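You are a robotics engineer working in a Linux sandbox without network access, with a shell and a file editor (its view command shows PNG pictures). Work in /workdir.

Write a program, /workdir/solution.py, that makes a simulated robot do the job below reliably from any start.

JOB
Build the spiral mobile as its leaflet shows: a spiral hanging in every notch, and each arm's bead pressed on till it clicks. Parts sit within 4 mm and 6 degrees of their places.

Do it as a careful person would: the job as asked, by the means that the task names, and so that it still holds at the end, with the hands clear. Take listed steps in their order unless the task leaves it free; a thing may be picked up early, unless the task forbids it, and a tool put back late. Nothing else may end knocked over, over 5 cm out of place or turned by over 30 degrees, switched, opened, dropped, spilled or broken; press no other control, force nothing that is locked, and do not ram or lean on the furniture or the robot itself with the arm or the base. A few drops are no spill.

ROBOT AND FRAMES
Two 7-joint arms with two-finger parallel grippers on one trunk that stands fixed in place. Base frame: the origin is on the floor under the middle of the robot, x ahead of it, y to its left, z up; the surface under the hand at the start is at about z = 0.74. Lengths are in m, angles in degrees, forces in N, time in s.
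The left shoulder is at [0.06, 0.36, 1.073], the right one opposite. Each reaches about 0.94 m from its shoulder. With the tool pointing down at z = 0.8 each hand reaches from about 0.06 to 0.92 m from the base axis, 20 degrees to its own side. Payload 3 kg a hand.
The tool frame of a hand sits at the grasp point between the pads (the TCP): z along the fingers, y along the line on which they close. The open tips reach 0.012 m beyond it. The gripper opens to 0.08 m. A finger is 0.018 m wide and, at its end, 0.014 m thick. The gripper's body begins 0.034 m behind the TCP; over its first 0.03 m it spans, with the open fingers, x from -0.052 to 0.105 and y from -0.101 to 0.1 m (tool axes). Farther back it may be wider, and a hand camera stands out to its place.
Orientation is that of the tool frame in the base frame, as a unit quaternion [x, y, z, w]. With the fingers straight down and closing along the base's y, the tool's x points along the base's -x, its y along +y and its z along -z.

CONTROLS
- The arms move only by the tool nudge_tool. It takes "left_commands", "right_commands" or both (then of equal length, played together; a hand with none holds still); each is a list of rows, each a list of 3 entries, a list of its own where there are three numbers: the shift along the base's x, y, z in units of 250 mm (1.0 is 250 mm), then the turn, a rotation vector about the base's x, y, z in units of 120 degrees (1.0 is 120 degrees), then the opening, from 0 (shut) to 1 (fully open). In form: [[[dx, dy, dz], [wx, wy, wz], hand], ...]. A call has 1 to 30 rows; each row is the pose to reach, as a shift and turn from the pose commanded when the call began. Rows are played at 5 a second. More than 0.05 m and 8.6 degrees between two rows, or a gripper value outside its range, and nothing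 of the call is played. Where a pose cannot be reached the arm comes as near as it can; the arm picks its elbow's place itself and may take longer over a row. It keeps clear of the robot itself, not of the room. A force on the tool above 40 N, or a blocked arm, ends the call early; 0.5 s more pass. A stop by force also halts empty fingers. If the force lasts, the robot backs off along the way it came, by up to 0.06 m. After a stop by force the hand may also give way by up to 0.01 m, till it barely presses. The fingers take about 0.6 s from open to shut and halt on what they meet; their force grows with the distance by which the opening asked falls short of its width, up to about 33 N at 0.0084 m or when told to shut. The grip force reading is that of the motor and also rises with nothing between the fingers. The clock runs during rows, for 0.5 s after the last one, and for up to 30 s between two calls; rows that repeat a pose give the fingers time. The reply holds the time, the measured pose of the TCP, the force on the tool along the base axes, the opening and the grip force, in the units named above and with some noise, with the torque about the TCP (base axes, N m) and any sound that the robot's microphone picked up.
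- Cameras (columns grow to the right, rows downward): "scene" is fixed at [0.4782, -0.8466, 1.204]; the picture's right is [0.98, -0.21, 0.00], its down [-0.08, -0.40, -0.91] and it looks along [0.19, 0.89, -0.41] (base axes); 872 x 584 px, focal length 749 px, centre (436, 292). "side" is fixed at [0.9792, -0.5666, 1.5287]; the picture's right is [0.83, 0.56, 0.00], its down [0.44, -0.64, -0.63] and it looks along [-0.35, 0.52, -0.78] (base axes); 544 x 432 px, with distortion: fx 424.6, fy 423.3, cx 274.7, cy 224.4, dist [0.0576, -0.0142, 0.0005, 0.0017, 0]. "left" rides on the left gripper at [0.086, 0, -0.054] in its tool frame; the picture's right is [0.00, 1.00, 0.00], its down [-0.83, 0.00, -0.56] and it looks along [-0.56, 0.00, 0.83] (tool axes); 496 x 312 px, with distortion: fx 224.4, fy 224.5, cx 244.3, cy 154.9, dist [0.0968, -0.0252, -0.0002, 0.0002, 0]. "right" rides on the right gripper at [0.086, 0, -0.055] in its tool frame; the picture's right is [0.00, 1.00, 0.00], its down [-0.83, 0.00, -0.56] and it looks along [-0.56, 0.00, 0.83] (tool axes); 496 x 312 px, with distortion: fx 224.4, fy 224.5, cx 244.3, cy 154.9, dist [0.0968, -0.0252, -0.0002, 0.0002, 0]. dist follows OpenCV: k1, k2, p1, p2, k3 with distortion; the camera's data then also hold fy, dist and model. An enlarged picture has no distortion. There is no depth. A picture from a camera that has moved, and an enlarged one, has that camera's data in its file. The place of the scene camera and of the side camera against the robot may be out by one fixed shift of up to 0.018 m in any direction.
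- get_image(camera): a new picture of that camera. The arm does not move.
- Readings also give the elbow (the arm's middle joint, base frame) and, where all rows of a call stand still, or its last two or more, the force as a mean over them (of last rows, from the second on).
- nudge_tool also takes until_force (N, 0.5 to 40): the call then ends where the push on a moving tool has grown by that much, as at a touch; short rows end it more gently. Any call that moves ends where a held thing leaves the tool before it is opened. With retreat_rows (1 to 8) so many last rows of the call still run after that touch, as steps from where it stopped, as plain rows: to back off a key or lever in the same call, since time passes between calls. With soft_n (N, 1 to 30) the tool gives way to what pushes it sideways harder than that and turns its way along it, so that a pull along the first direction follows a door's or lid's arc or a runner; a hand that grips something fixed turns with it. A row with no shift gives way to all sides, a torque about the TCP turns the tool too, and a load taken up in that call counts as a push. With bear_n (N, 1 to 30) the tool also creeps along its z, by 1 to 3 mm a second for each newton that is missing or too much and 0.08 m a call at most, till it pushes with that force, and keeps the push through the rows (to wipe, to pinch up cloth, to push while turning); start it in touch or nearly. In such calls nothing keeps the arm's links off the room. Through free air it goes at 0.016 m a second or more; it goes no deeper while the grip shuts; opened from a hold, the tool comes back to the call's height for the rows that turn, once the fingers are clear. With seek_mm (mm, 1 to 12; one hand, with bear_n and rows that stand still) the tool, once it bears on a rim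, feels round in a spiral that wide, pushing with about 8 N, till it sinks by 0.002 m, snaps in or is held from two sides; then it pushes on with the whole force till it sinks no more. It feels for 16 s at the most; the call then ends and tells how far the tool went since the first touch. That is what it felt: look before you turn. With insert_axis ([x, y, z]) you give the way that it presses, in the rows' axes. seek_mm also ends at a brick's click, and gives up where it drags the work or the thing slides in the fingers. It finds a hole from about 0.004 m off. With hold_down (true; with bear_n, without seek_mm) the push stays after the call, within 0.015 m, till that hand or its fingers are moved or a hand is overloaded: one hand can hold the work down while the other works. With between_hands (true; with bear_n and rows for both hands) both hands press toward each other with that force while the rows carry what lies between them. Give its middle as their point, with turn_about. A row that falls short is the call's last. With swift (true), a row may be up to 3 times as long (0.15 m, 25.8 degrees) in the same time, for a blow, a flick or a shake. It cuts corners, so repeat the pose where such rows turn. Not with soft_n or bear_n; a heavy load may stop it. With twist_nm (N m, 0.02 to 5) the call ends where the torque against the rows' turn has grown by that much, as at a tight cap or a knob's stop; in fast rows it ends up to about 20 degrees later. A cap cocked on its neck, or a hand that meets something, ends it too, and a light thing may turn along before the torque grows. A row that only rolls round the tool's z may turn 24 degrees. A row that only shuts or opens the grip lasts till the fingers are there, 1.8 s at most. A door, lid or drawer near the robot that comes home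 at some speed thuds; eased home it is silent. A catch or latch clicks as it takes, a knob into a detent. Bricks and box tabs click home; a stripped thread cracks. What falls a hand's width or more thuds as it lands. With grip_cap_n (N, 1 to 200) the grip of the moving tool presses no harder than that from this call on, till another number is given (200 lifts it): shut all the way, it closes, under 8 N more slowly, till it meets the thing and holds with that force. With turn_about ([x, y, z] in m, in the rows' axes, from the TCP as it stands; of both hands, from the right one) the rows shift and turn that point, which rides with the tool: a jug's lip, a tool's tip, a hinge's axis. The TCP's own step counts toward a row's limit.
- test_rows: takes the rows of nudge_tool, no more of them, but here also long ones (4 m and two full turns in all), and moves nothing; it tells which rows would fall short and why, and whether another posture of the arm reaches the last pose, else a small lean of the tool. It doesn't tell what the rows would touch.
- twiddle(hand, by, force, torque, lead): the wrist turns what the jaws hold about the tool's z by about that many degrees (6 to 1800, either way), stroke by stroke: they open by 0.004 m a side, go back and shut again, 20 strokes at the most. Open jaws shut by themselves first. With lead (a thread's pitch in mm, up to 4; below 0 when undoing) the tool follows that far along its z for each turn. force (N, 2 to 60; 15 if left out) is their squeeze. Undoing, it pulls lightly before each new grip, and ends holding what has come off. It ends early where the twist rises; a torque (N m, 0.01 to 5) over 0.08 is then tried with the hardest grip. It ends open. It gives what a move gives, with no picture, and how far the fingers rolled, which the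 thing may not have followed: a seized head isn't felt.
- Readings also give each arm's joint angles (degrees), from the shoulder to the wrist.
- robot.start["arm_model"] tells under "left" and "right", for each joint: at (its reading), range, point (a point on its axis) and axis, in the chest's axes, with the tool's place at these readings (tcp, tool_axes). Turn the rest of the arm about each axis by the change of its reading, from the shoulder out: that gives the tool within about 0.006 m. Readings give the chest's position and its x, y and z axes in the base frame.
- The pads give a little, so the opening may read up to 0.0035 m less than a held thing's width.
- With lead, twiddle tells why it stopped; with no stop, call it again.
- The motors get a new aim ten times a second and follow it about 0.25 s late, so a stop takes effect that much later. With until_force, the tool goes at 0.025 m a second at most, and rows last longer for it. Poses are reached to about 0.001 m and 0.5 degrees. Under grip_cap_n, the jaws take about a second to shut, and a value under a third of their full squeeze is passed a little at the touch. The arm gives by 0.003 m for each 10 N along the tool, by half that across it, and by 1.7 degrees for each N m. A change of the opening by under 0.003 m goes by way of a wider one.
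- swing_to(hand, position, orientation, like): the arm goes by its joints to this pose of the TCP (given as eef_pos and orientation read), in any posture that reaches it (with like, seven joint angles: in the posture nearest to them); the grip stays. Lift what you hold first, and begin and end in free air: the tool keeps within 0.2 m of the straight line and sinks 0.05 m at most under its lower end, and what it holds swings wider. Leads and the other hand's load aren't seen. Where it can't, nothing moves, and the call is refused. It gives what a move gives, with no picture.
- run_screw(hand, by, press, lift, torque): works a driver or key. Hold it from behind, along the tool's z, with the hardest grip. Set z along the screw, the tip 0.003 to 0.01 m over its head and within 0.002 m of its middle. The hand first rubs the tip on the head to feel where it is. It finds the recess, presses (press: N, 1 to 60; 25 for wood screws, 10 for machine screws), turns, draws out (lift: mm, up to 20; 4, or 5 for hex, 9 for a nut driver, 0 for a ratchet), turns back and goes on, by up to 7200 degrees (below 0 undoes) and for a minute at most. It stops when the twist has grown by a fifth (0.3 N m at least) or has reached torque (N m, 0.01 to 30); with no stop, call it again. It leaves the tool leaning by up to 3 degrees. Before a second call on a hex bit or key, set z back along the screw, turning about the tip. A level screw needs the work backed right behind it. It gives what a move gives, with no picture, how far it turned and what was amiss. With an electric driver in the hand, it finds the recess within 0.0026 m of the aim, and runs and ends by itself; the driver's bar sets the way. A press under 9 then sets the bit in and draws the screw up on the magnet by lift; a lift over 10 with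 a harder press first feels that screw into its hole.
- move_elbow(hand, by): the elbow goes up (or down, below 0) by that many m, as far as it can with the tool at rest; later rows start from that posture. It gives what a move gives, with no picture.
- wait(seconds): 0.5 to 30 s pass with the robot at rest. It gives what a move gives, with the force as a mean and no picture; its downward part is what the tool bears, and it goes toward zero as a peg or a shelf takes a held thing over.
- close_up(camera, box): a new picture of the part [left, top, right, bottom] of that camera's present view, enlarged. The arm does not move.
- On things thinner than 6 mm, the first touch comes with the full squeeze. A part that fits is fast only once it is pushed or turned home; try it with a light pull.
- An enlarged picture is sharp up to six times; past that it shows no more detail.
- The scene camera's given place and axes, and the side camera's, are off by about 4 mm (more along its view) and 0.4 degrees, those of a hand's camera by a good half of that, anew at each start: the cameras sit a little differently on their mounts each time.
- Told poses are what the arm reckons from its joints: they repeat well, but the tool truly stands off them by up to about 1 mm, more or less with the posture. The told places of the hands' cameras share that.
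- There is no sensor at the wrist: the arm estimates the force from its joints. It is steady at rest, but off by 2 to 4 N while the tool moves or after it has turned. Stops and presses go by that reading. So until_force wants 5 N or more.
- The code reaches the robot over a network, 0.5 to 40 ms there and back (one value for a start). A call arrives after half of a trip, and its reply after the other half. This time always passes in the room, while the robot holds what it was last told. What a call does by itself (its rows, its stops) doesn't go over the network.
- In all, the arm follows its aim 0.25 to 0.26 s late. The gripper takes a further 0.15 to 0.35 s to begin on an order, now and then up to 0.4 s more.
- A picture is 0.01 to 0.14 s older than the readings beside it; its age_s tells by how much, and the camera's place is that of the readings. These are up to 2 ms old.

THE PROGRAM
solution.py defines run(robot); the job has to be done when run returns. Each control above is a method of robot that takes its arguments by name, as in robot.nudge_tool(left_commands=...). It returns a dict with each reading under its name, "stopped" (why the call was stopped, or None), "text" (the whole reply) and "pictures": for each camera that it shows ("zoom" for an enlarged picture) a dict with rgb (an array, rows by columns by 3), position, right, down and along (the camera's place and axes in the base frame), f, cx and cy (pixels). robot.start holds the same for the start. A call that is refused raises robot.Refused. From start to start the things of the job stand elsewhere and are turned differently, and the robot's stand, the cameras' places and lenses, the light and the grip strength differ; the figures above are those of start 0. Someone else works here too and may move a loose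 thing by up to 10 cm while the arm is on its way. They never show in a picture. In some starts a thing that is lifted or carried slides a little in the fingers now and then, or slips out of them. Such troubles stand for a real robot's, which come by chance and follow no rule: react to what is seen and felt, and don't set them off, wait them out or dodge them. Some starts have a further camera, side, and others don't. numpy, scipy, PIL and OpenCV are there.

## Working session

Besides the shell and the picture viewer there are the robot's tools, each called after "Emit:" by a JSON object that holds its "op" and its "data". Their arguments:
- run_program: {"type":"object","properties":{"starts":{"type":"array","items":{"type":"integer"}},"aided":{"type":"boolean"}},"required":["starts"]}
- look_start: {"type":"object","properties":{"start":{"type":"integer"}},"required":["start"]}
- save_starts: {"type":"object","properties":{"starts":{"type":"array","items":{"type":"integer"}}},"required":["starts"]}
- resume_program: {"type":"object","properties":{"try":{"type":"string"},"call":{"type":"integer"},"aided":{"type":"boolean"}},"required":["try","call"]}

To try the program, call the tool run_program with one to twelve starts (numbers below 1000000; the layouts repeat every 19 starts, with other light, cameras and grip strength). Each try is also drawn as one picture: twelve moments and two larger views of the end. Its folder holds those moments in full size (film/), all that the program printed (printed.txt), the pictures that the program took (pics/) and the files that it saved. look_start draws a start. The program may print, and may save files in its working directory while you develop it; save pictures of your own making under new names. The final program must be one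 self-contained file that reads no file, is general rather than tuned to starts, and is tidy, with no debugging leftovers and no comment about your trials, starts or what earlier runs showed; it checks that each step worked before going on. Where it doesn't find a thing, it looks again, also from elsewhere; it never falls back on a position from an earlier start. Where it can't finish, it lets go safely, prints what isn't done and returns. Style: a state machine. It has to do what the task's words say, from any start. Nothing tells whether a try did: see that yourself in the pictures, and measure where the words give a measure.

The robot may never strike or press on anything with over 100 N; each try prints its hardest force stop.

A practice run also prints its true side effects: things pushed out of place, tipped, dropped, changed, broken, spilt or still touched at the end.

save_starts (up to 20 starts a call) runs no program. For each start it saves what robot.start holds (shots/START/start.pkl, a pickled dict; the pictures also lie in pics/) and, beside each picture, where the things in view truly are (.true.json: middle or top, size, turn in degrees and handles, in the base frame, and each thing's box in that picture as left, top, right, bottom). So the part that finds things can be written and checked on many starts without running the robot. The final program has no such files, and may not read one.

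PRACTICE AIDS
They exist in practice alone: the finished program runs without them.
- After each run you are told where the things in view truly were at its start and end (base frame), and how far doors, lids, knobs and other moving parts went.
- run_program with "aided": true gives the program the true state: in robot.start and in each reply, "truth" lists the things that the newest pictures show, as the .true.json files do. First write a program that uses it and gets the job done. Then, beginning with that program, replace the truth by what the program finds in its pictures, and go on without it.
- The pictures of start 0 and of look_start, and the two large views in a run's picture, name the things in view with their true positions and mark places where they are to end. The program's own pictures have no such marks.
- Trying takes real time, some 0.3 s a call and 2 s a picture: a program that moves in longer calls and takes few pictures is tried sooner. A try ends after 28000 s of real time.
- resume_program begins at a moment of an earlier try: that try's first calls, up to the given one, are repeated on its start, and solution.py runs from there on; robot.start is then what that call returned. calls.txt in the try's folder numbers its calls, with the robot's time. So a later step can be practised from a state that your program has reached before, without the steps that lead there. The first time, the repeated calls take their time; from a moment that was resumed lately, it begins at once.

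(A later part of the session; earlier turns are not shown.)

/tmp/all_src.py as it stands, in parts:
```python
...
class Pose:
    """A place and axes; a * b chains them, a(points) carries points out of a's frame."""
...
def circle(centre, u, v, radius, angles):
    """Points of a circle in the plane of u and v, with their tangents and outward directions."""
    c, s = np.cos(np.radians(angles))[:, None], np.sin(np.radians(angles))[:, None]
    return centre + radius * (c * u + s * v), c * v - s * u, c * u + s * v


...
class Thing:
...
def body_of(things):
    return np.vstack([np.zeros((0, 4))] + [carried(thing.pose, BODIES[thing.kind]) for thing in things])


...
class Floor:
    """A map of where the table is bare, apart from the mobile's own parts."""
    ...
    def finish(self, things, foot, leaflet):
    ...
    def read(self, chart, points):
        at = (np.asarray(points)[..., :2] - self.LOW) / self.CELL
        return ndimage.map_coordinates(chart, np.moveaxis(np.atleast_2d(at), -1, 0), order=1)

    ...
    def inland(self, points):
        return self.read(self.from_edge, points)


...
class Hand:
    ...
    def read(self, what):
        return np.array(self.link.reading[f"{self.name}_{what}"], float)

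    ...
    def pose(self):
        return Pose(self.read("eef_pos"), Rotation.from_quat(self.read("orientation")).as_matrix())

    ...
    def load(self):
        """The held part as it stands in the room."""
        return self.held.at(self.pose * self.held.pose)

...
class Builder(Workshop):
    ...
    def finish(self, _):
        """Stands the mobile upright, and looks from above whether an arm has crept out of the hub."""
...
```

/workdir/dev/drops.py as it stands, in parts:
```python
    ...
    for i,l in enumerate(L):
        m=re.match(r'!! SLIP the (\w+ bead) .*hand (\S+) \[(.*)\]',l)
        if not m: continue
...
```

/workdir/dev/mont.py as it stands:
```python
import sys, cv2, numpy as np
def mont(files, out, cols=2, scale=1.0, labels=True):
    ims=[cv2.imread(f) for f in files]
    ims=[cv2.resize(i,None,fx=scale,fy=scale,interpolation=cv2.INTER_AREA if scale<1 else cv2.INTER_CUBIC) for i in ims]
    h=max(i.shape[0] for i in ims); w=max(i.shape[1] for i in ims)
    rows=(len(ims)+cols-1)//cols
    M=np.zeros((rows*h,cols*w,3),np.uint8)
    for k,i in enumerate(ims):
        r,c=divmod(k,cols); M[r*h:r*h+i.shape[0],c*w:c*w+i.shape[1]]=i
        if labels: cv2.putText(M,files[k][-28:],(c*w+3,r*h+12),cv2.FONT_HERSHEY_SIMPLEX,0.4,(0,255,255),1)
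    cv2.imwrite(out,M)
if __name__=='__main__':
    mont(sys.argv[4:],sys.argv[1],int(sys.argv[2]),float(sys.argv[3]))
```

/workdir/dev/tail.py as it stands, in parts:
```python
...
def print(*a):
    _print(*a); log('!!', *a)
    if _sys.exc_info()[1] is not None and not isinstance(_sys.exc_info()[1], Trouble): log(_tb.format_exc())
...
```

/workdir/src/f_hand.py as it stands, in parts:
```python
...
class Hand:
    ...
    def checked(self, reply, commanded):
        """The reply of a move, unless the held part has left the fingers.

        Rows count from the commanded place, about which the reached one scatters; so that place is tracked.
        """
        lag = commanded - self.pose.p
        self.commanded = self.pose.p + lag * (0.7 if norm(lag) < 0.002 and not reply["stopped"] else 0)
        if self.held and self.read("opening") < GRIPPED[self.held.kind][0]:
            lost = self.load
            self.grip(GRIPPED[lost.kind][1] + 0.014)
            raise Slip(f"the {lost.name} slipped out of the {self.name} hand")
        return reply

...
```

```bash
cd /workdir && cat dev/fake.py dev/fake_more.py
```

```text
# kinematic stand-in: belief = truth. usage: fake.py [-v] world ...   (world: layout number or run dir)
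import sys,time,copy,traceback
exec(open('/workdir/dev/lib.py').read()); exec(open('/workdir/dev/maps.py').read())
V='-v' in sys.argv
W={'post':.0172,'hub':.056,'arm':.0068,'bead':.0189,'spiral':.027}
def where(n=4): return '<'.join([f.name for f in traceback.extract_stack()[:-1] if 'all_src' in f.filename and f.name not in('call','play','run','step','go','swing','<module>')][::-1][:n])
class Robot:
    class Refused(Exception): pass
    def __init__(s,start):
        s.start=dict(start); s.st=dict(start); s.t=0; s.n=0; s.warn={}; s.carry=0; s.att={}; s.left={}
        ch=Pose(start['chest position'],np.array(start['chest axes']).T)
        s.ch={h:Chain(start['arm_model'][h],ch) for h in HANDS}; s.q={h:np.array(start[h+'_joint angles'],float) for h in HANDS}; s.o={h:.08 for h in HANDS}
        s.start.update(s.reply())
    def reply(s):
        r=dict(stopped=None,text='heard: snap',time=s.t); s.n+=1
        for h in HANDS:
            T=s.ch[h].forward(s.q[h])[0]
            r.update({h+'_eef_pos':T.p,h+'_orientation':Rotation.from_matrix(T.R).as_quat(),h+'_opening':s.o[h],h+'_joint angles':s.q[h].copy(),h+'_force':np.zeros(3),h+'_grip_force':0})
        return r
    def note(s,k,g):
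        k=(k,where()); s.warn[k]=min(s.warn.get(k,1),g)
    def check(s,h):
        b=s.b; hand=getattr(b,h); tool,L=s.ch[h].links(s.q[h])
        if not b.world.mobile: return
        O=np.vstack([body_of(b.real),body_of(b.mobile.parts()+[b.world.leaflet])])
        g=links_gap(L,O)+.006
        if g<.005: s.note('links',g)
        loc=carried(tool.inverse(),O); g=gap_between(WRIST,loc)
        for m,hf,R in HAND_BLOCKS: g=min(g,np.min(np.linalg.norm(np.maximum(np.abs((loc[:,:3]-m)@R)-hf,0),axis=1)-loc[:,3]))
        if g<.002: s.note('palm-'+min(b.real+b.mobile.parts()+[b.world.leaflet],key=lambda t:hand_gap(tool,.2,body_of([t]))).kind,g)
        o='left' if h=='right' else 'right'; B=s.ch[h].body(s.q[h],s.o[h])[5:]
        g=gap_between(B,s.ch[o].body(s.q[o],s.o[o]))
        if g<.012: s.note('other',g)
        g=gap_between(B,TRUNK)
        if g<-.005: s.note('trunk',g)
    def nudge_tool(s,left_commands=None,right_commands=None,**k):
        h='left' if left_commands else 'right'; rows=left_commands or right_commands; C=s.ch[h]; T=C.forward(s.q[h])[0]
        for i,(d,w,o) in enumerate(rows):
            goal=Pose(T.p+np.array(d)*.25,turn(np.array(w)*120)@T.R); m=C.margin; C.margin=lambda q:99
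            q=C.solve(goal,s.q[h]); C.margin=m
            if q is None: s.note('short',-1); break
            if m(q)<3 and q[3]>43 or q[3]<32: s.note('limit',m(q)/1000)
            s.q[h]=q
            if i%3==0 or i==len(rows)-1: s.check(h)
        dt=.5+.2*len(rows); s.t+=dt; s.carry+=dt*sum(bool(x.held) for x in s.b.hands)
        s.fingers(h,o)
        if V: sys.stdout.write('\n'+' '.join(map(str,('   n',h[0],where(),C.forward(s.q[h])[0].p.round(3),s.q[h].round()))))
        return s.reply()
    def fingers(s,h,o):
        T=s.ch[h].forward(s.q[h])[0]; b=s.b
        if o>0:
            s.o[h]=o*.08
            if h in s.att:
                t=s.att.pop(h); t=t.at(T*t.pose)
                if t.middle[2]<.8: b.real.append(settle(t))
        elif h in s.att:
            s.left[h]-=1
            if s.left[h]<0 and T.p[2]>.79:
                t=s.att.pop(h); t=t.at(T*t.pose); b.real.append(fall(t,b,s.rng)); s.o[h]=0; r=b.real[-1]
                b.drops.append(f'{t.name[:2]}{t.kind[0]}@{r.middle[:2].round(2)}a{askew(r.kind,r.pose.R[2]):.0f}')
        elif s.o[h] not in list(W.values())+[0]:
            t=min(b.real+b.mobile.parts()[1:3],key=lambda t:gap_between(body_of([t]),balls(T.p,0))); g=gap_between(body_of([t]),balls(T.p,0))
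            s.o[h]=W[t.kind] if g<.008 else 0
            if t in b.real and g<.008:
                b.real.remove(t); s.att[h]=t.at(T.inverse()*t.pose); s.left[h]=s.rng.choice([0,0,1,2,3,4,6]) if s.rng.random()<SLIP else 999
    def swing_to(s,hand,position,orientation,like):
        for q in np.linspace(s.q[hand],like,6)[1:]: s.q[hand]=q; s.check(hand)
        s.t+=2; s.carry+=2*sum(bool(x.held) for x in s.b.hands)
        if V: sys.stdout.write('\n'+' '.join(map(str,('   s',hand[0],where(),np.round(position,3),s.q[hand].round()))))
        return s.reply()
    def wait(s,**k): return s.reply()
class Dummy:
    project=lambda s,p:p
    on_level=lambda s,p,h:p
Hand.look=lambda s,*a,**k:Dummy()
fit_pose=lambda outline,guess,*a,**k:(guess,1.0)
Classes=lambda v:v; coloured=lambda *a:1.0
fit_bead=lambda b,*a,**k:(b.pose,1.0)
def load(w):
    if os.path.exists(f'/workdir/dev/worlds/{w}.pkl'):
        d=pickle.load(open(f'/workdir/dev/worlds/{w}.pkl','rb'))
        return [Thing(k,Pose(p,R),c,m) for k,p,R,c,m in d['things']],Pose(*d['foot']),Thing('leaflet',Pose(*d['leaflet'])),d['bare']
    T,edge=layout(int(w)); g=Floor().grid; edge=edge or min(t.middle[0] for t in T)-.06
    return [t for t in T if t.kind not in('foot','leaflet')],[t for t in T if t.kind=='foot'][0].pose,[t for t in T if t.kind=='leaflet'][0],None if 0 else (g[:,0]>edge)&(g[:,1]>-.44)&(g[:,1]<max(t.middle[1] for t in T)+.05)
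class Fake(Builder):
    def survey(s,_):
        w=s.world; w.things,foot,w.leaflet,w.floor.bare=s.given; s.real=list(w.things)
        for h in s.hands: s.park(h)
        w.foot=lambda:foot
        s.plan()
    def leads(s,hand,part): return [t.middle for t in s.real if t.name==part.name and not s.world.like(t)]
    def press_on(s,home,inward): s.left.go(home); return True
    def observe(s,hand,mapping=False): return list(s.world.things)
    def lower_home(s,hand,tool,depth,slack): hand.go(tool.shifted(Z*.03)); hand.go(tool)
    def relay(s,thing,*a,**k):
        s.relays.append(thing.name); t=time.process_time()
        try: return Builder.relay(s,thing,*a,**k)
        finally:
            if time.process_time()-t>20: print(f'slow relay {thing.name} {round(time.process_time()-t)}')
    def turn_to(s,yaw,*a,**k):
        s.turns+=abs(wrap(yaw-s.mobile.hub.yaw))>8; return Builder.turn_to(s,yaw,*a,**k)
exec(open('/workdir/dev/fake_more.py').read())
def make(w,seed=None):
    global find_standing_posts,find_fallen
    w,_,seed=w.partition(':'); globals()['SLIP']=float(os.environ.get('SLIP',.25)) if seed else 0
    r=Robot(pickle.load(open(f'/workdir/shots/{int(str(w).split("_")[0])%19}/start.pkl','rb'))); b=r.b=Fake(r); b.given=load(w); b.relays=[]; b.turns=0
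    find_standing_posts=lambda c:[Thing('post',b.mobile.post)]
    find_fallen=lambda views,part,possible:[Thing(t.kind,t.pose,t.colour,SURE) for t in b.real if t.name==part.name and possible(t.middle[None])[0]]
    r.rng=np.random.default_rng([int(seed or 0),int(w.split('_')[0])]); b.drops=[]
    return r,b
def trial(w):
    t=time.process_time(); r,b=make(w); print('==',w,end=' ')
    said=[]
    globals()['print']=lambda *a:said.append(a[0] if sys.exc_info()[1] is None or isinstance(sys.exc_info()[1],Trouble) else traceback.format_exc()[-500:])
    try: b.run()
    except Exception: said.append(traceback.format_exc()[-700:])
    del globals()['print']; print(' | '.join(f'{c}x {m[:110] if "File" not in m else m}' for m,c in Counter(said).items() if "slipped" not in m).replace('1x The mobile is built.','OK').replace('Trouble with ',''),end='')
    print(f'   P={b.place[:2] if b.place is not None else None} t={r.t:.0f} carry={r.carry:.0f} cpu={time.process_time()-t:.0f} turns={b.turns} relays={",".join(n[:2]+n.split()[-1][0] for n in b.relays)[:90]} drops={" ".join(b.drops)}')
    if 'The mobile is built.' not in said: pickle.dump(dict(things=[(t.kind,t.pose.p,t.pose.R,t.colour,t.merit) for t in b.world.things],place=b.place,mobile=(b.mobile.foot.p,b.mobile.post and 1,b.mobile.hub and b.mobile.hub.yaw,b.mobile.arms,b.mobile.spirals,b.mobile.beads),said=said),open(f'/tmp/end_{w}.pkl','wb'))
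    for (k,wh),g in r.warn.items(): print(f'   ! {k} {g*1000:.0f} {wh}')
    sys.stdout.flush()
if __name__=='__main__':
    for w in sys.argv[1:]:
        if w!='-v': trial(w)

def settle(t):
    k=t.kind; m=t.middle; R=t.pose.R
    if k in('bead','hub'):
        a=askew(k,R[2]); h=azimuth_of(-R[:,2])
        if a<(55 if k=='bead' else 38): R=turn(Z*t.pose.yaw)
        elif k=='hub': R=turn(np.cross(R[:,2],Z)/max(norm(np.cross(R[:,2],Z)),1e-6)*(a-(90 if a<140 else 180)))@R
    elif k=='spiral': R=turn(Z*t.pose.yaw)@turn(X*45*round(roll_of(t)/45))
    elif k=='arm': R=turn(Z*t.pose.yaw)
    else: R=lying(m,unit(R[:,2]*[1,1,0])).R
    t=t.at(Pose(t.pose.p,R)); return t.at(t.pose.shifted(np.r_[m[:2],TABLE+RODS[k][2]]-t.middle))
def fall(t,b,rng):
    others=np.vstack([body_of(b.real),body_of(b.mobile.parts()+[b.world.leaflet])]); h=t.middle[2]-TABLE
    for n in range(3000):
        k=t.kind; yaw=azimuth_of(t.pose.R[:,2 if k=='post' else 0])+rng.normal(0,10+200*h+n/10); R=turn(Z*yaw)
        if k=='bead' and rng.random()<.4: R=turn(Z*rng.uniform(0,360))@turn(Y*rng.uniform(85,180))
        if k=='hub' and rng.random()<h*4: R=R@turn(Y*rng.choice([90,180]))
        if k=='spiral': R=R@turn(X*rng.choice([0,0,45,-45,90]))
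        if k=='post': R=lying(t.middle,heading(yaw)).R
        u=t.at(Pose((0,0,0),R)); u=u.at(u.pose.shifted(np.r_[t.middle[:2]+rng.normal(0,.008+.17*h+n*5e-5,2),TABLE+RODS[k][2]]-u.middle)); B=body_of([u])
        if gap_between(B,others)>-.001 and norm((u.middle-b.mobile.foot.p)[:2])>.07 and b.world.floor.inland(u.middle)[0]>.005: return u
    return u
def _stroke(hand,tool,shift):
    b=hand.link.robot.b; hand.grip(0.001); hand.go(tool); hand.step(shift); hand.step(Z*.08)
    t=min(b.real,key=lambda t:gap_between(body_of([t]),balls(tool.p,0))); n=round(norm(shift)/.0245); a=np.cross(Z,unit(shift))*45*n
    b.relays.append('STROKE')
    if t.kind!='spiral' or abs(unit(shift)@t.pose.R[:,0])>.7: b.real.remove(t); b.real.append(t.at(t.pose.shifted(shift))); return
    b.real.remove(t); b.real.append(t.at(Pose(t.pose.p+unit(shift)*.0116*n,turn(a)@t.pose.R)))
Hand.stroke=_stroke
Hand.press=lambda s,goal:s.step(goal-s.pose.p)
```

```bash
cd /workdir && python3 dev/mont.py /tmp/m.png 4 0.5 $(for s in 0 1 2 3 4 5 6 7 8 9 10 11 12 13 14 15 16 17 18; do echo shots/$s/pics/000_scene.png; done)
```

```text
(no output)
```

View /tmp/m.png

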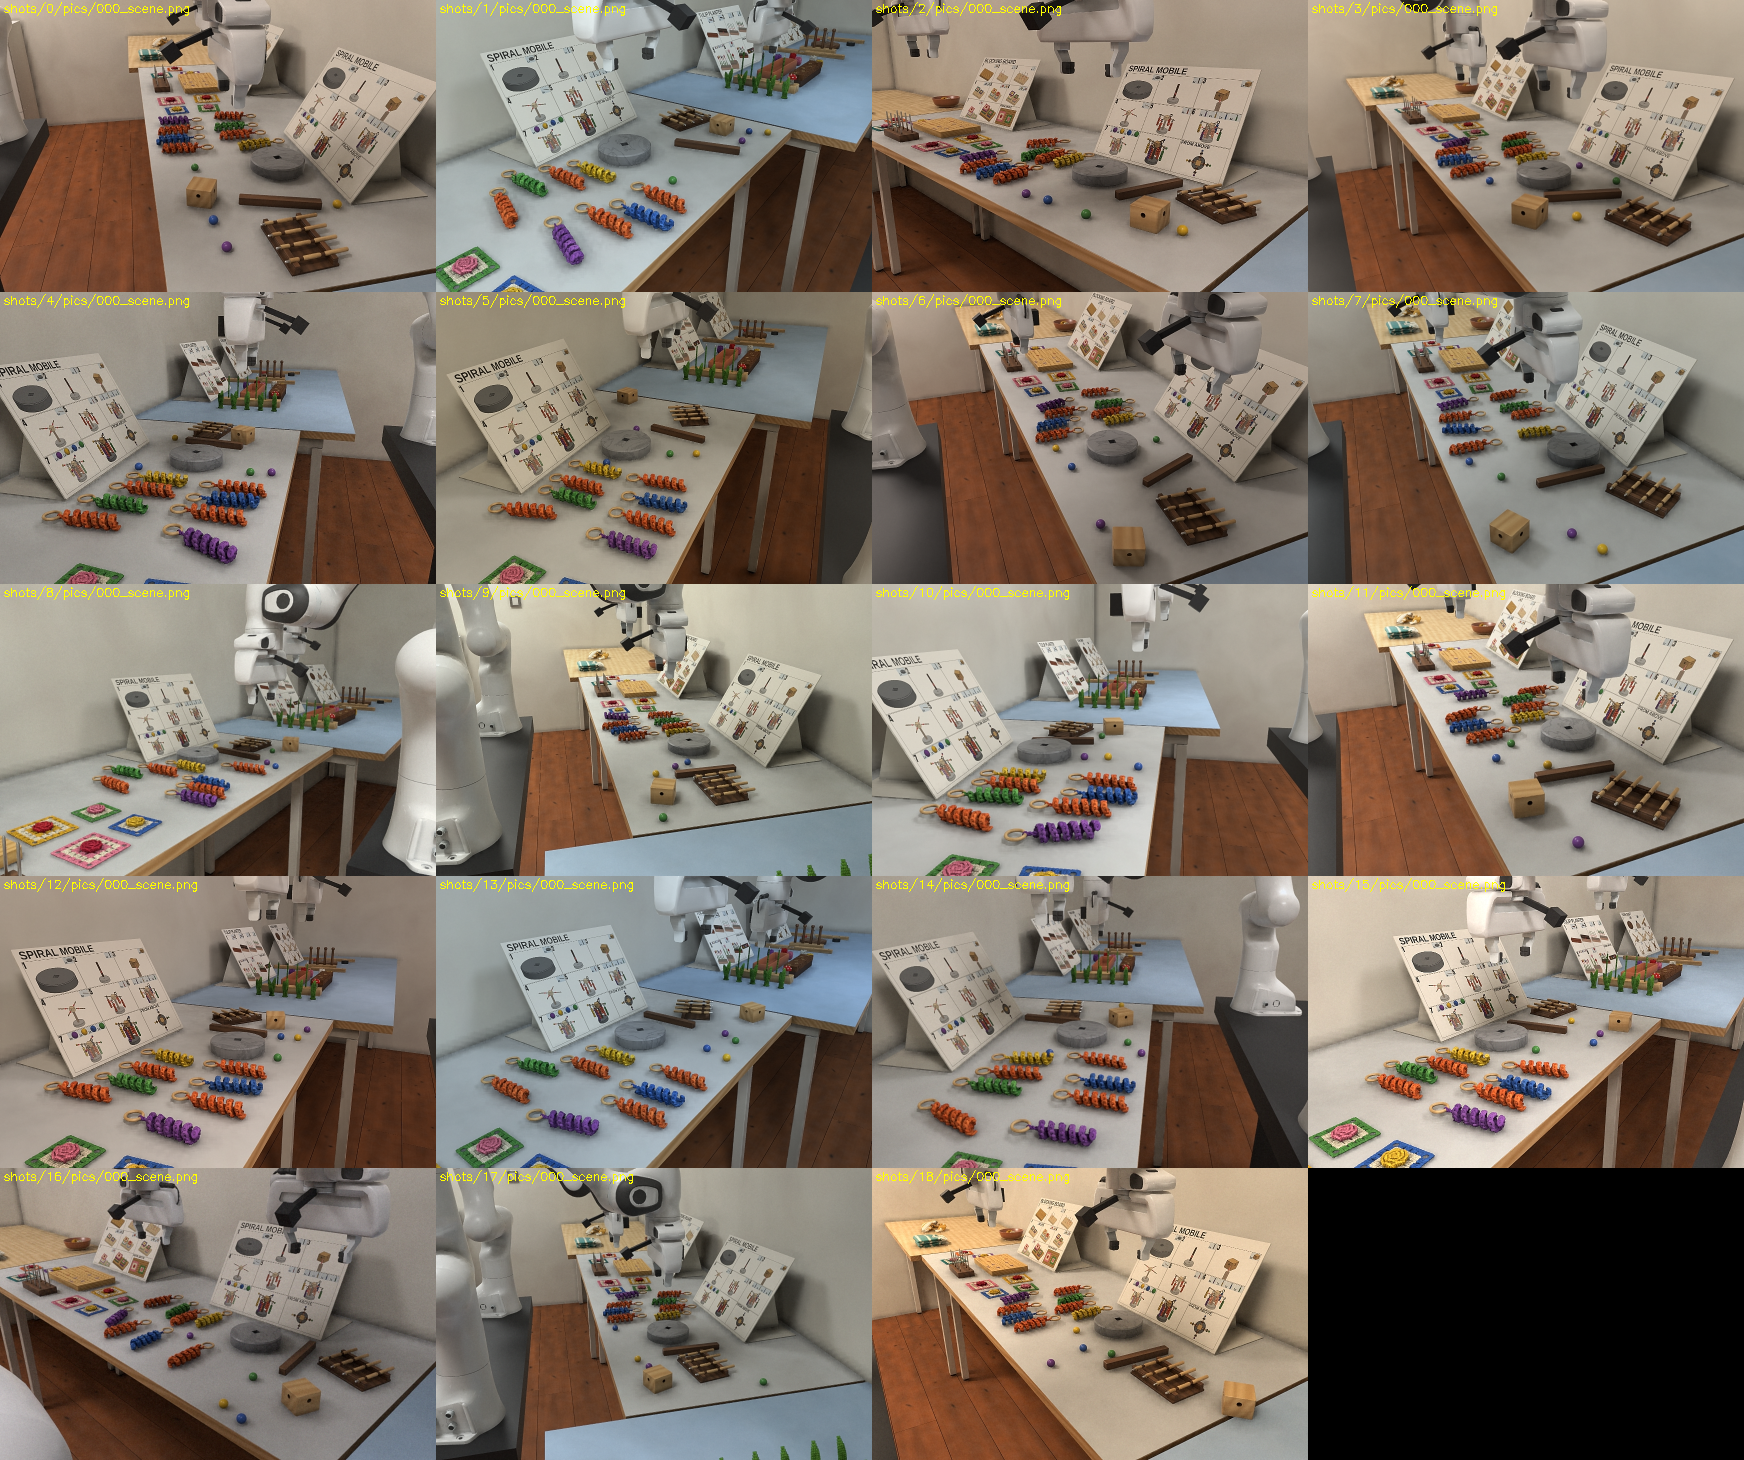

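```bash
cd /workdir && cat dev/lib.py | head -30 && python3 - <<'E'
exec(open('/workdir/dev/lib.py').read())
import glob
ims=[]
for d in sorted(glob.glob('runs/04[23]_start*')):
    try: w=pickle.load(open(d+'/world.pkl','rb'))
    except Exception: continue
    things=[Thing(k,Pose(p,R),c,m) for k,p,R,c,m in w['things']]; leaf=Thing('leaflet',Pose(*w['leaflet']))
    F=Floor(); F.bare=w['bare']; F.finish(things,Pose(*w['foot']),leaf)
    g=F.grid[F.inland(F.grid)>0.03]
    B=body_of(things)
    s=int(d.split('start')[1])
    print(s,s%19,'table y',g[:,1].min().round(2),g[:,1].max().round(2),'parts y',B[:,1].min().round(2),B[:,1].max().round(2),'leaf',leaf.pose.p[:2].round(2),round(leaf.pose.yaw),'place',w['place'][:2].round(2))
    im=np.zeros((150,280,3),'u1'); im[F.from_edge>0]=90; im[F.distance>0]=200
    for x,y,z,r in B: cv2.circle(im,(int((y+.7)/.005),int((x-.3)/.005)),1,(0,0,255),-1)
    im=im[::-1,::-1].copy(); cv2.putText(im,str(s),(2,12),0,.45,(0,255,255),1); ims.append(cv2.copyMakeBorder(im,1,1,1,1,0,value=(255,0,0)))
while len(ims)%5: ims.append(ims[0]*0)
cv2.imwrite('/tmp/m.png',np.vstack([np.hstack(ims[i:i+5]) for i in range(0,len(ims),5)]))
E
```

```text
import glob,pickle,sys,os,json
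_src=''.join(open(f).read() for f in sorted(glob.glob('/workdir/src/*.py')))
open('/tmp/all_src.py','w').write(_src)
exec(compile(_src,'/tmp/all_src.py','exec'))
np.set_printoptions(precision=4,suppress=True,linewidth=200)
def draw(view,rows=None,scale=1,gamma=0.7,text=None,mask=False):
    im=np.clip(view.rgb/np.percentile(view.rgb,99.5),0,1)**gamma*255
    im=im.astype('u1')[...,::-1].copy()
    if mask:
        cs,_=cv2.findContours(view.finger_mask(),cv2.RETR_LIST,cv2.CHAIN_APPROX_NONE); cv2.drawContours(im,cs,-1,(255,255,0),1)
    im=cv2.resize(im,None,fx=scale,fy=scale,interpolation=cv2.INTER_CUBIC if scale>=1 else cv2.INTER_AREA)
    if rows is not None:
        for r,col in zip(rows if isinstance(rows,list) else [rows],((0,255,0),(0,0,255),(255,0,0),(255,0,255))):
            if r.shape[1]>3: r=r[(r[:,15]>0)]
            r=r[view.shows(r[:,:3])]
            for u in view.project(r[:,:3]): cv2.circle(im,tuple(int(a) for a in ((u+0.5)*scale-0.5)*16),14,col,-1,cv2.LINE_AA,4)
    if text: cv2.putText(im,text,(3,13),0,0.45,(0,0,0),3); cv2.putText(im,text,(3,13),0,0.45,(0,255,255),1)
    return im
def sheet(ims,cols,path='/tmp/m.png'):
    h=max(i.shape[0] for i in ims); w=max(i.shape[1] for i in ims); out=[]
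    for i in ims:
        c=np.zeros((h,w,3),'u1'); c[:i.shape[0],:i.shape[1]]=i; out.append(c)
    while len(out)%cols: out.append(np.zeros((h,w,3),'u1'))
    cv2.imwrite(path,np.vstack([np.hstack(out[i:i+cols]) for i in range(0,len(out),cols)]))

import re
def run_fits(run,pat):
    """(fit number, log line, View of the last picture before it, tool pose guess) from a run's log and pics"""
    d=f'/workdir/runs/{run}'; L=open(d+'/log.txt').read().split('\n'); mounts=[]; out=[]; last={}
    for i,l in enumerate(L):
69 12 table y -0.32 0.66 parts y -0.29 0.47 leaf [0.86 0.16] -4 place [0.7 0. ]
70 13 table y -0.42 0.66 parts y -0.28 0.5 leaf [0.93 0.06] -1 place [0.7 0. ]
71 14 table y -0.33 0.66 parts y -0.29 0.48 leaf [0.81 0.07] -2 place [0.62 0.01]
72 15 table y -0.35 0.66 parts y -0.29 0.46 leaf [ 0.81 -0.03] 0 place [0.67 0.03]
73 16 table y -0.37 0.66 parts y -0.34 0.43 leaf [0.93 0.07] 2 place [ 0.72 -0.04]
74 17 table y -0.42 0.66 parts y -0.39 0.4 leaf [0.82 0.05] 3 place [ 0.61 -0.06]
75 18 table y -0.43 0.66 parts y -0.37 0.49 leaf [0.88 0.05] 0 place [0.68 0.03]
77 1 table y -0.48 0.66 parts y -0.43 0.31 leaf [ 0.88 -0.08] 2 place [ 0.69 -0.13]
80 4 table y -0.34 0.66 parts y -0.29 0.47 leaf [0.88 0.14] 1 place [0.67 0.  ]
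83 7 table y -0.34 0.66 parts y -0.29 0.48 leaf [0.82 0.13] -1 place [ 0.61 -0.01]
79 3 table y -0.37 0.66 parts y -0.34 0.44 leaf [ 0.81 -0.02] 0 place [ 0.67 -0.05]
81 5 table y -0.35 0.66 parts y -0.3 0.46 leaf [0.8  0.16] 0 place [ 0.65 -0.02]
82 6 table y -0.27 0.66 parts y -0.24 0.52 leaf [0.82 0.1 ] -3 place [0.64 0.07]
84 8 table y -0.35 0.66 parts y -0.24 0.45 leaf [0.87 0.01] -1 place [0.66 0.04]
85 9 table y -0.42 0.66 parts y -0.4 0.38 leaf [0.83 0.  ] 2 place [ 0.65 -0.07]
86 10 table y -0.42 0.66 parts y -0.37 0.39 leaf [0.91 0.05] 2 place [ 0.73 -0.06]
87 11 table y -0.32 0.66 parts y -0.3 0.47 leaf [0.81 0.07] 4 place [ 0.67 -0.01]
88 12 table y -0.33 0.66 parts y -0.29 0.47 leaf [0.86 0.16] -4 place [0.7 0. ]
89 13 table y -0.38 0.66 parts y -0.28 0.49 leaf [0.93 0.06] -1 place [0.7 0. ]
90 14 table y -0.33 0.66 parts y -0.29 0.48 leaf [0.82 0.07] -2 place [0.62 0.02]
91 15 table y -0.35 0.66 parts y -0.29 0.46 leaf [ 0.81 -0.03] -1 place [0.67 0.03]
92 16 table y -0.38 0.66 parts y -0.34 0.43 leaf [0.93 0.07] 1 place [ 0.72 -0.04]
```

View /tmp/m.png

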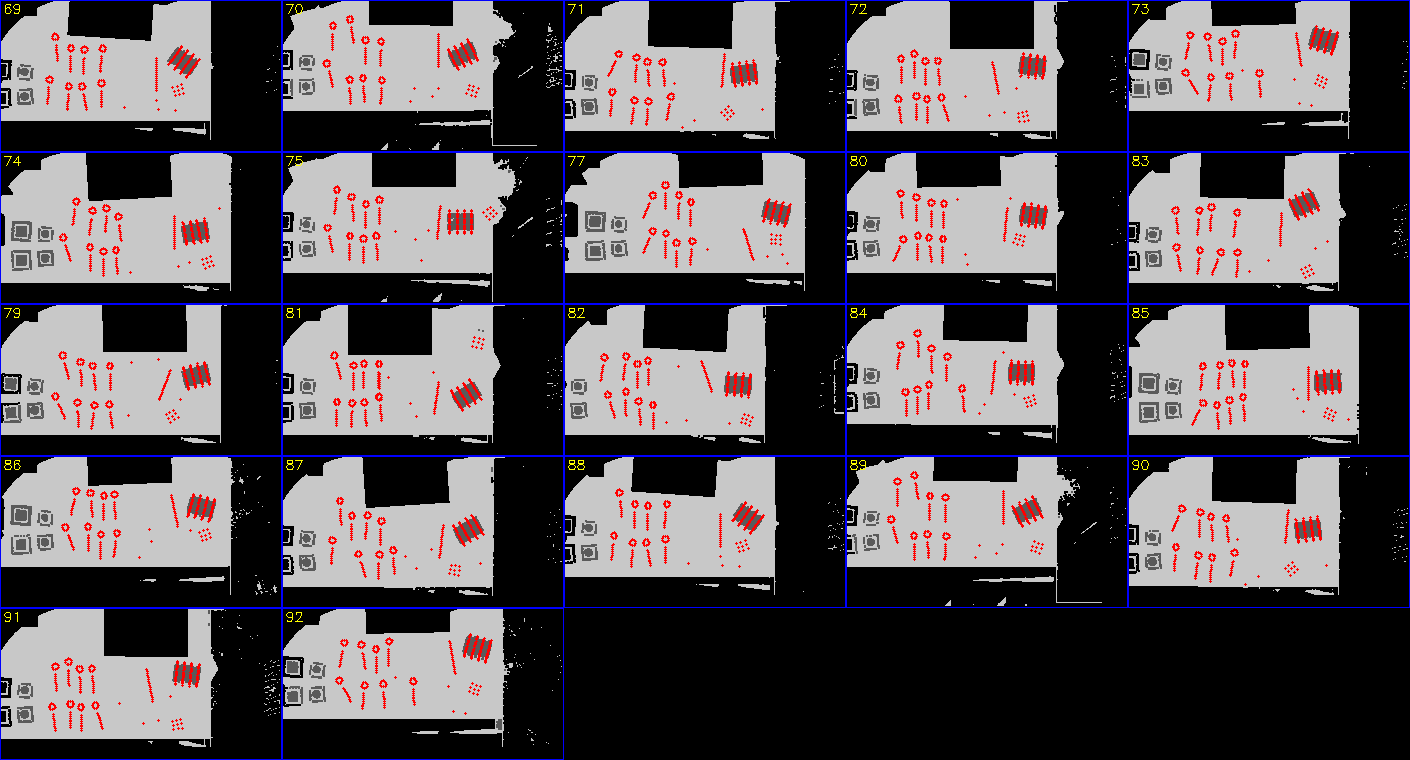

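```bash
cd /workdir && sed -n 1,95p src/d_find.py && grep -n "def fit_pose" -A22 src/b_fit.py && grep -n "^def extent" -A8 src/*.py && grep -n "^RODS" -A3 src/d_lost.py
```

```text
# ---------------------------------------------------------------- finding things in a picture

HUES = {"orange": (10, 38, 0.85), "yellow": (45, 70, 0.75), "green": (90, 150, 0.3),
        "blue": (-170, -130, 0.55), "purple": (-110, -55, 0.35)}


class Thing:
    def __init__(self, kind, pose, colour=None, merit=1.0):
        self.kind, self.pose, self.colour, self.merit = kind, pose, colour, merit

    def at(self, pose):
        return Thing(self.kind, pose, self.colour, self.merit)

    def outline(self, eye):
        if self.kind == "bead":
            return bead_outline(eye, self.colour)
        return {"post": post_outline, "hub": hub_outline, "arm": arm_outline, "spiral": ring_outline}[self.kind](eye)

    def fitted(self, shift, angle, views, pivot=None):
        """Its pose in these views, and the share of its outline that was found."""
        if self.kind == "bead":
            return fit_bead(self, shift, views, pivot)
        return fit_pose(self.outline, self.pose, shift, angle, views, None, pivot)

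    @property
    def name(self):
        return f"{self.colour} {self.kind}" if self.colour else self.kind

    @property
    def middle(self):
        return self.pose(X * {"arm": ARM_LEN / 2, "spiral": -0.0565}.get(self.kind, 0.0))


def extent(thing):
    """Points that span the outline by which a part is measured."""
    return thing.pose(thing.outline(np.array([0.3, 0.4, 0.5]))[:, :3])


def table_colour(view):
    """The commonest near-grey colour of the table under the camera."""
    grid = corners(np.arange(0.45, 0.8, 0.005), view.pose.p[1] * 0.6 + np.arange(-0.2, 0.2, 0.005), (TABLE,))
    colours = view.sample(view.project(grid[view.shows(grid)])[None])[0] + 1
    chroma, centre = np.log(colours / colours.mean(1, keepdims=True)), np.zeros(3)
    for width in (0.25, 0.15, 0.08, 0.05, 0.03):
        off = np.linalg.norm(chroma - centre, axis=1)
        near = off <= max(width, np.percentile(off, 10))
        centre = np.median(chroma[near], 0)
    return np.exp(centre) * np.percentile(colours[near].mean(1), 60)


def disc(size):
    return cv2.getStructuringElement(cv2.MORPH_ELLIPSE, (size, size))


class Classes:
    """Masks of the parts' colours in a view whose table is balanced to a grey of 128."""

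    def __init__(self, view):
        self.view = view
        rgb = cv2.GaussianBlur(view.rgb, (0, 0), 0.7) + 2
        r, g, b = np.log(rgb).transpose(2, 0, 1)
        a, c = r - (g + b) / 2, 0.866 * (g - b)
        hue, self.chroma, self.value = np.degrees(np.arctan2(c, a)), np.hypot(a, c), rgb.max(2) / 128
        self.open = view.covered == 0
        self.colour = {name: (hue > lo) & (hue < hi) & (self.chroma > least) & self.open
                       for name, (lo, hi, least) in HUES.items()}
        wood = (hue > 15) & (hue < 52) & (self.chroma > 0.22) & (self.chroma < 0.85) & self.open
        lighter = (hue - 35) / 8 + (self.value - 0.78) / 0.15
        self.light, self.dark = wood & (lighter > 0), wood & (lighter <= 0)
        self.grey = (self.chroma < 0.2) & self.open
        closed = np.pad(~self.open[1:-1, 1:-1], 1, constant_values=True)
        self.rim = cv2.dilate(closed.astype(np.uint8), np.ones((3, 3))) > 0

    def share(self, mask, points):
        """The share of the seen ones among these points that lie in the mask."""
        seen = points[self.view.shows(points, 1)]
        at = np.rint(self.view.project(seen)).astype(int)
        return float(mask[at[:, 1], at[:, 0]].mean()) if len(seen) else 0.0

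    def blobs(self, mask, height, close=0, thin=0):
        """Each whole patch of the mask, laid on the level plane: middle, long direction, length, width, area."""
        mask = mask.astype(np.uint8)
        for size, operation in ((close, cv2.MORPH_CLOSE), (thin, cv2.MORPH_OPEN)):
            if size:
                mask = cv2.morphologyEx(mask, operation, disc(size))
        labels = cv2.connectedComponents(mask)[1]
        for k, box in enumerate(ndimage.find_objects(labels), 1):
            rows, columns = np.nonzero(labels[box] == k)
            pixels = np.c_[columns + box[1].start, rows + box[0].start]
            if len(pixels) < 10 or self.rim[pixels[:, 1], pixels[:, 0]].any():
                continue
            points = self.view.on_level(pixels, height)
            cell = np.abs(np.cross(self.view.on_level(pixels + [1, 0], height) - points,
                                   self.view.on_level(pixels + [0, 1], height) - points)[:, 2])
            middle = np.average(points, 0, cell)
203:def fit_pose(outline, guess, shift, angle, views, hidden=None, pivot=None):
204-    """The pose of a part, from a guess that is good to these shifts (m) and angles in its own or the pivot's axes."""
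205-    pivot = pivot or guess
206-    sigma = np.r_[np.broadcast_to(shift, 3), np.broadcast_to(angle, 3)]
207-    x, support = fit(placed(outline, guess, pivot), sigma, views, hidden)
208-    return pivot.stepped(x) * pivot.inverse() * guess, support
209-
210-
src/d_find.py:34:def extent(thing):
src/d_find.py-35-    """Points that span the outline by which a part is measured."""
src/d_find.py-36-    return thing.pose(thing.outline(np.array([0.3, 0.4, 0.5]))[:, :3])
src/d_find.py-37-
src/d_find.py-38-
src/d_find.py-39-def table_colour(view):
src/d_find.py-40-    """The commonest near-grey colour of the table under the camera."""
src/d_find.py-41-    grid = corners(np.arange(0.45, 0.8, 0.005), view.pose.p[1] * 0.6 + np.arange(-0.2, 0.2, 0.005), (TABLE,))
src/d_find.py-42-    colours = view.sample(view.project(grid[view.shows(grid)])[None])[0] + 1
4:RODS = {"post": (0.089, 0.009, 0.009), "hub": (0.029, 0.029, 0.022), "arm": (0.056, 0.004, 0.004),
5-        "spiral": (0.05, 0.0135, 0.014), "bead": (0.009, 0.009, 0.007)}
6-SURE = 2.0
7-
```

```bash
cd /workdir && cat runs/0[3-4]*/log.txt | grep '!! SLIP' | awk '{k=$4; if($5=="spiral"||$5=="bead")k=$5; print k}' | sort | uniq -c; grep -h '!! SLIP' runs/03[7-9]*/log.txt runs/04[23]*/log.txt | grep -v bead | sed 's/!! SLIP the //; s/slipped out of the//' | cut -c1-110; grep -n "green spiral" runs/043_start89/log.txt | head -8 | cut -c1-200
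```

```text
     13 bead
      3 hub
      2 post
     19 spiral
orange spiral  left hand step<go<leaving<take [0.6188 0.2541 0.8034]
orange spiral  left hand step<go<leaving<take [0.8188 0.3387 0.804 ]
green spiral  left hand glide<cross_to<travel<travel [0.6687 0.1685 0.9212]
post  right hand glide<cross_to<travel<travel [ 0.6504 -0.1489  0.907 ]
blue spiral  left hand glide<cross_to<travel<travel [ 0.4578 -0.0157  0.919 ]
orange spiral  left hand step<travel<travel<come_to_arm [0.5426 0.1472 0.9243]
green spiral  left hand glide<cross_to<travel<travel [0.5708 0.2157 0.9606]
hub  right hand step<go<leaving<take [ 0.5028 -0.334   0.8211]
yellow spiral  left hand step<go<leaving<take [0.7721 0.218  0.805 ]
hub  right hand step<travel<travel<set_hub [ 0.5684 -0.2161  0.9274]
orange spiral  left hand step<travel<travel<come_to_arm [0.789  0.2758 0.9504]
post  right hand step<go<leaving<take [ 0.732  -0.136   0.8048]
orange spiral  left hand swing_to<glide<cross_to<travel [0.5029 0.1072 0.96  ]
orange spiral  left hand step<go<leaving<take [0.7169 0.281  0.8039]
blue spiral  left hand step<go<leaving<take [0.6205 0.2954 0.8038]
purple spiral  left hand step<go<leaving<take [0.5186 0.4374 0.8032]
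purple spiral  left hand glide<cross_to<travel<travel [0.488  0.3585 0.9629]
yellow spiral  left hand glide<cross_to<travel<travel [0.591  0.3232 0.9607]
orange spiral  left hand step<go<come_to_arm<hang [ 0.5378 -0.0848  0.9181]
28:      green spiral [0.9025 0.354  0.754 ] 9 0.68
729:== relay ['green spiral'] real=835
730:== take ['left', 'green spiral', False] real=835
737:   trouble in take the green spiral isn't where it was seen
738:   trouble in relay the green spiral isn't where it was seen
739:   trouble in hang_outer the green spiral isn't where it was seen
740:!! Trouble with the outer spirals: the green spiral isn't where it was seen.
741:== search ['green spiral'] real=841
```

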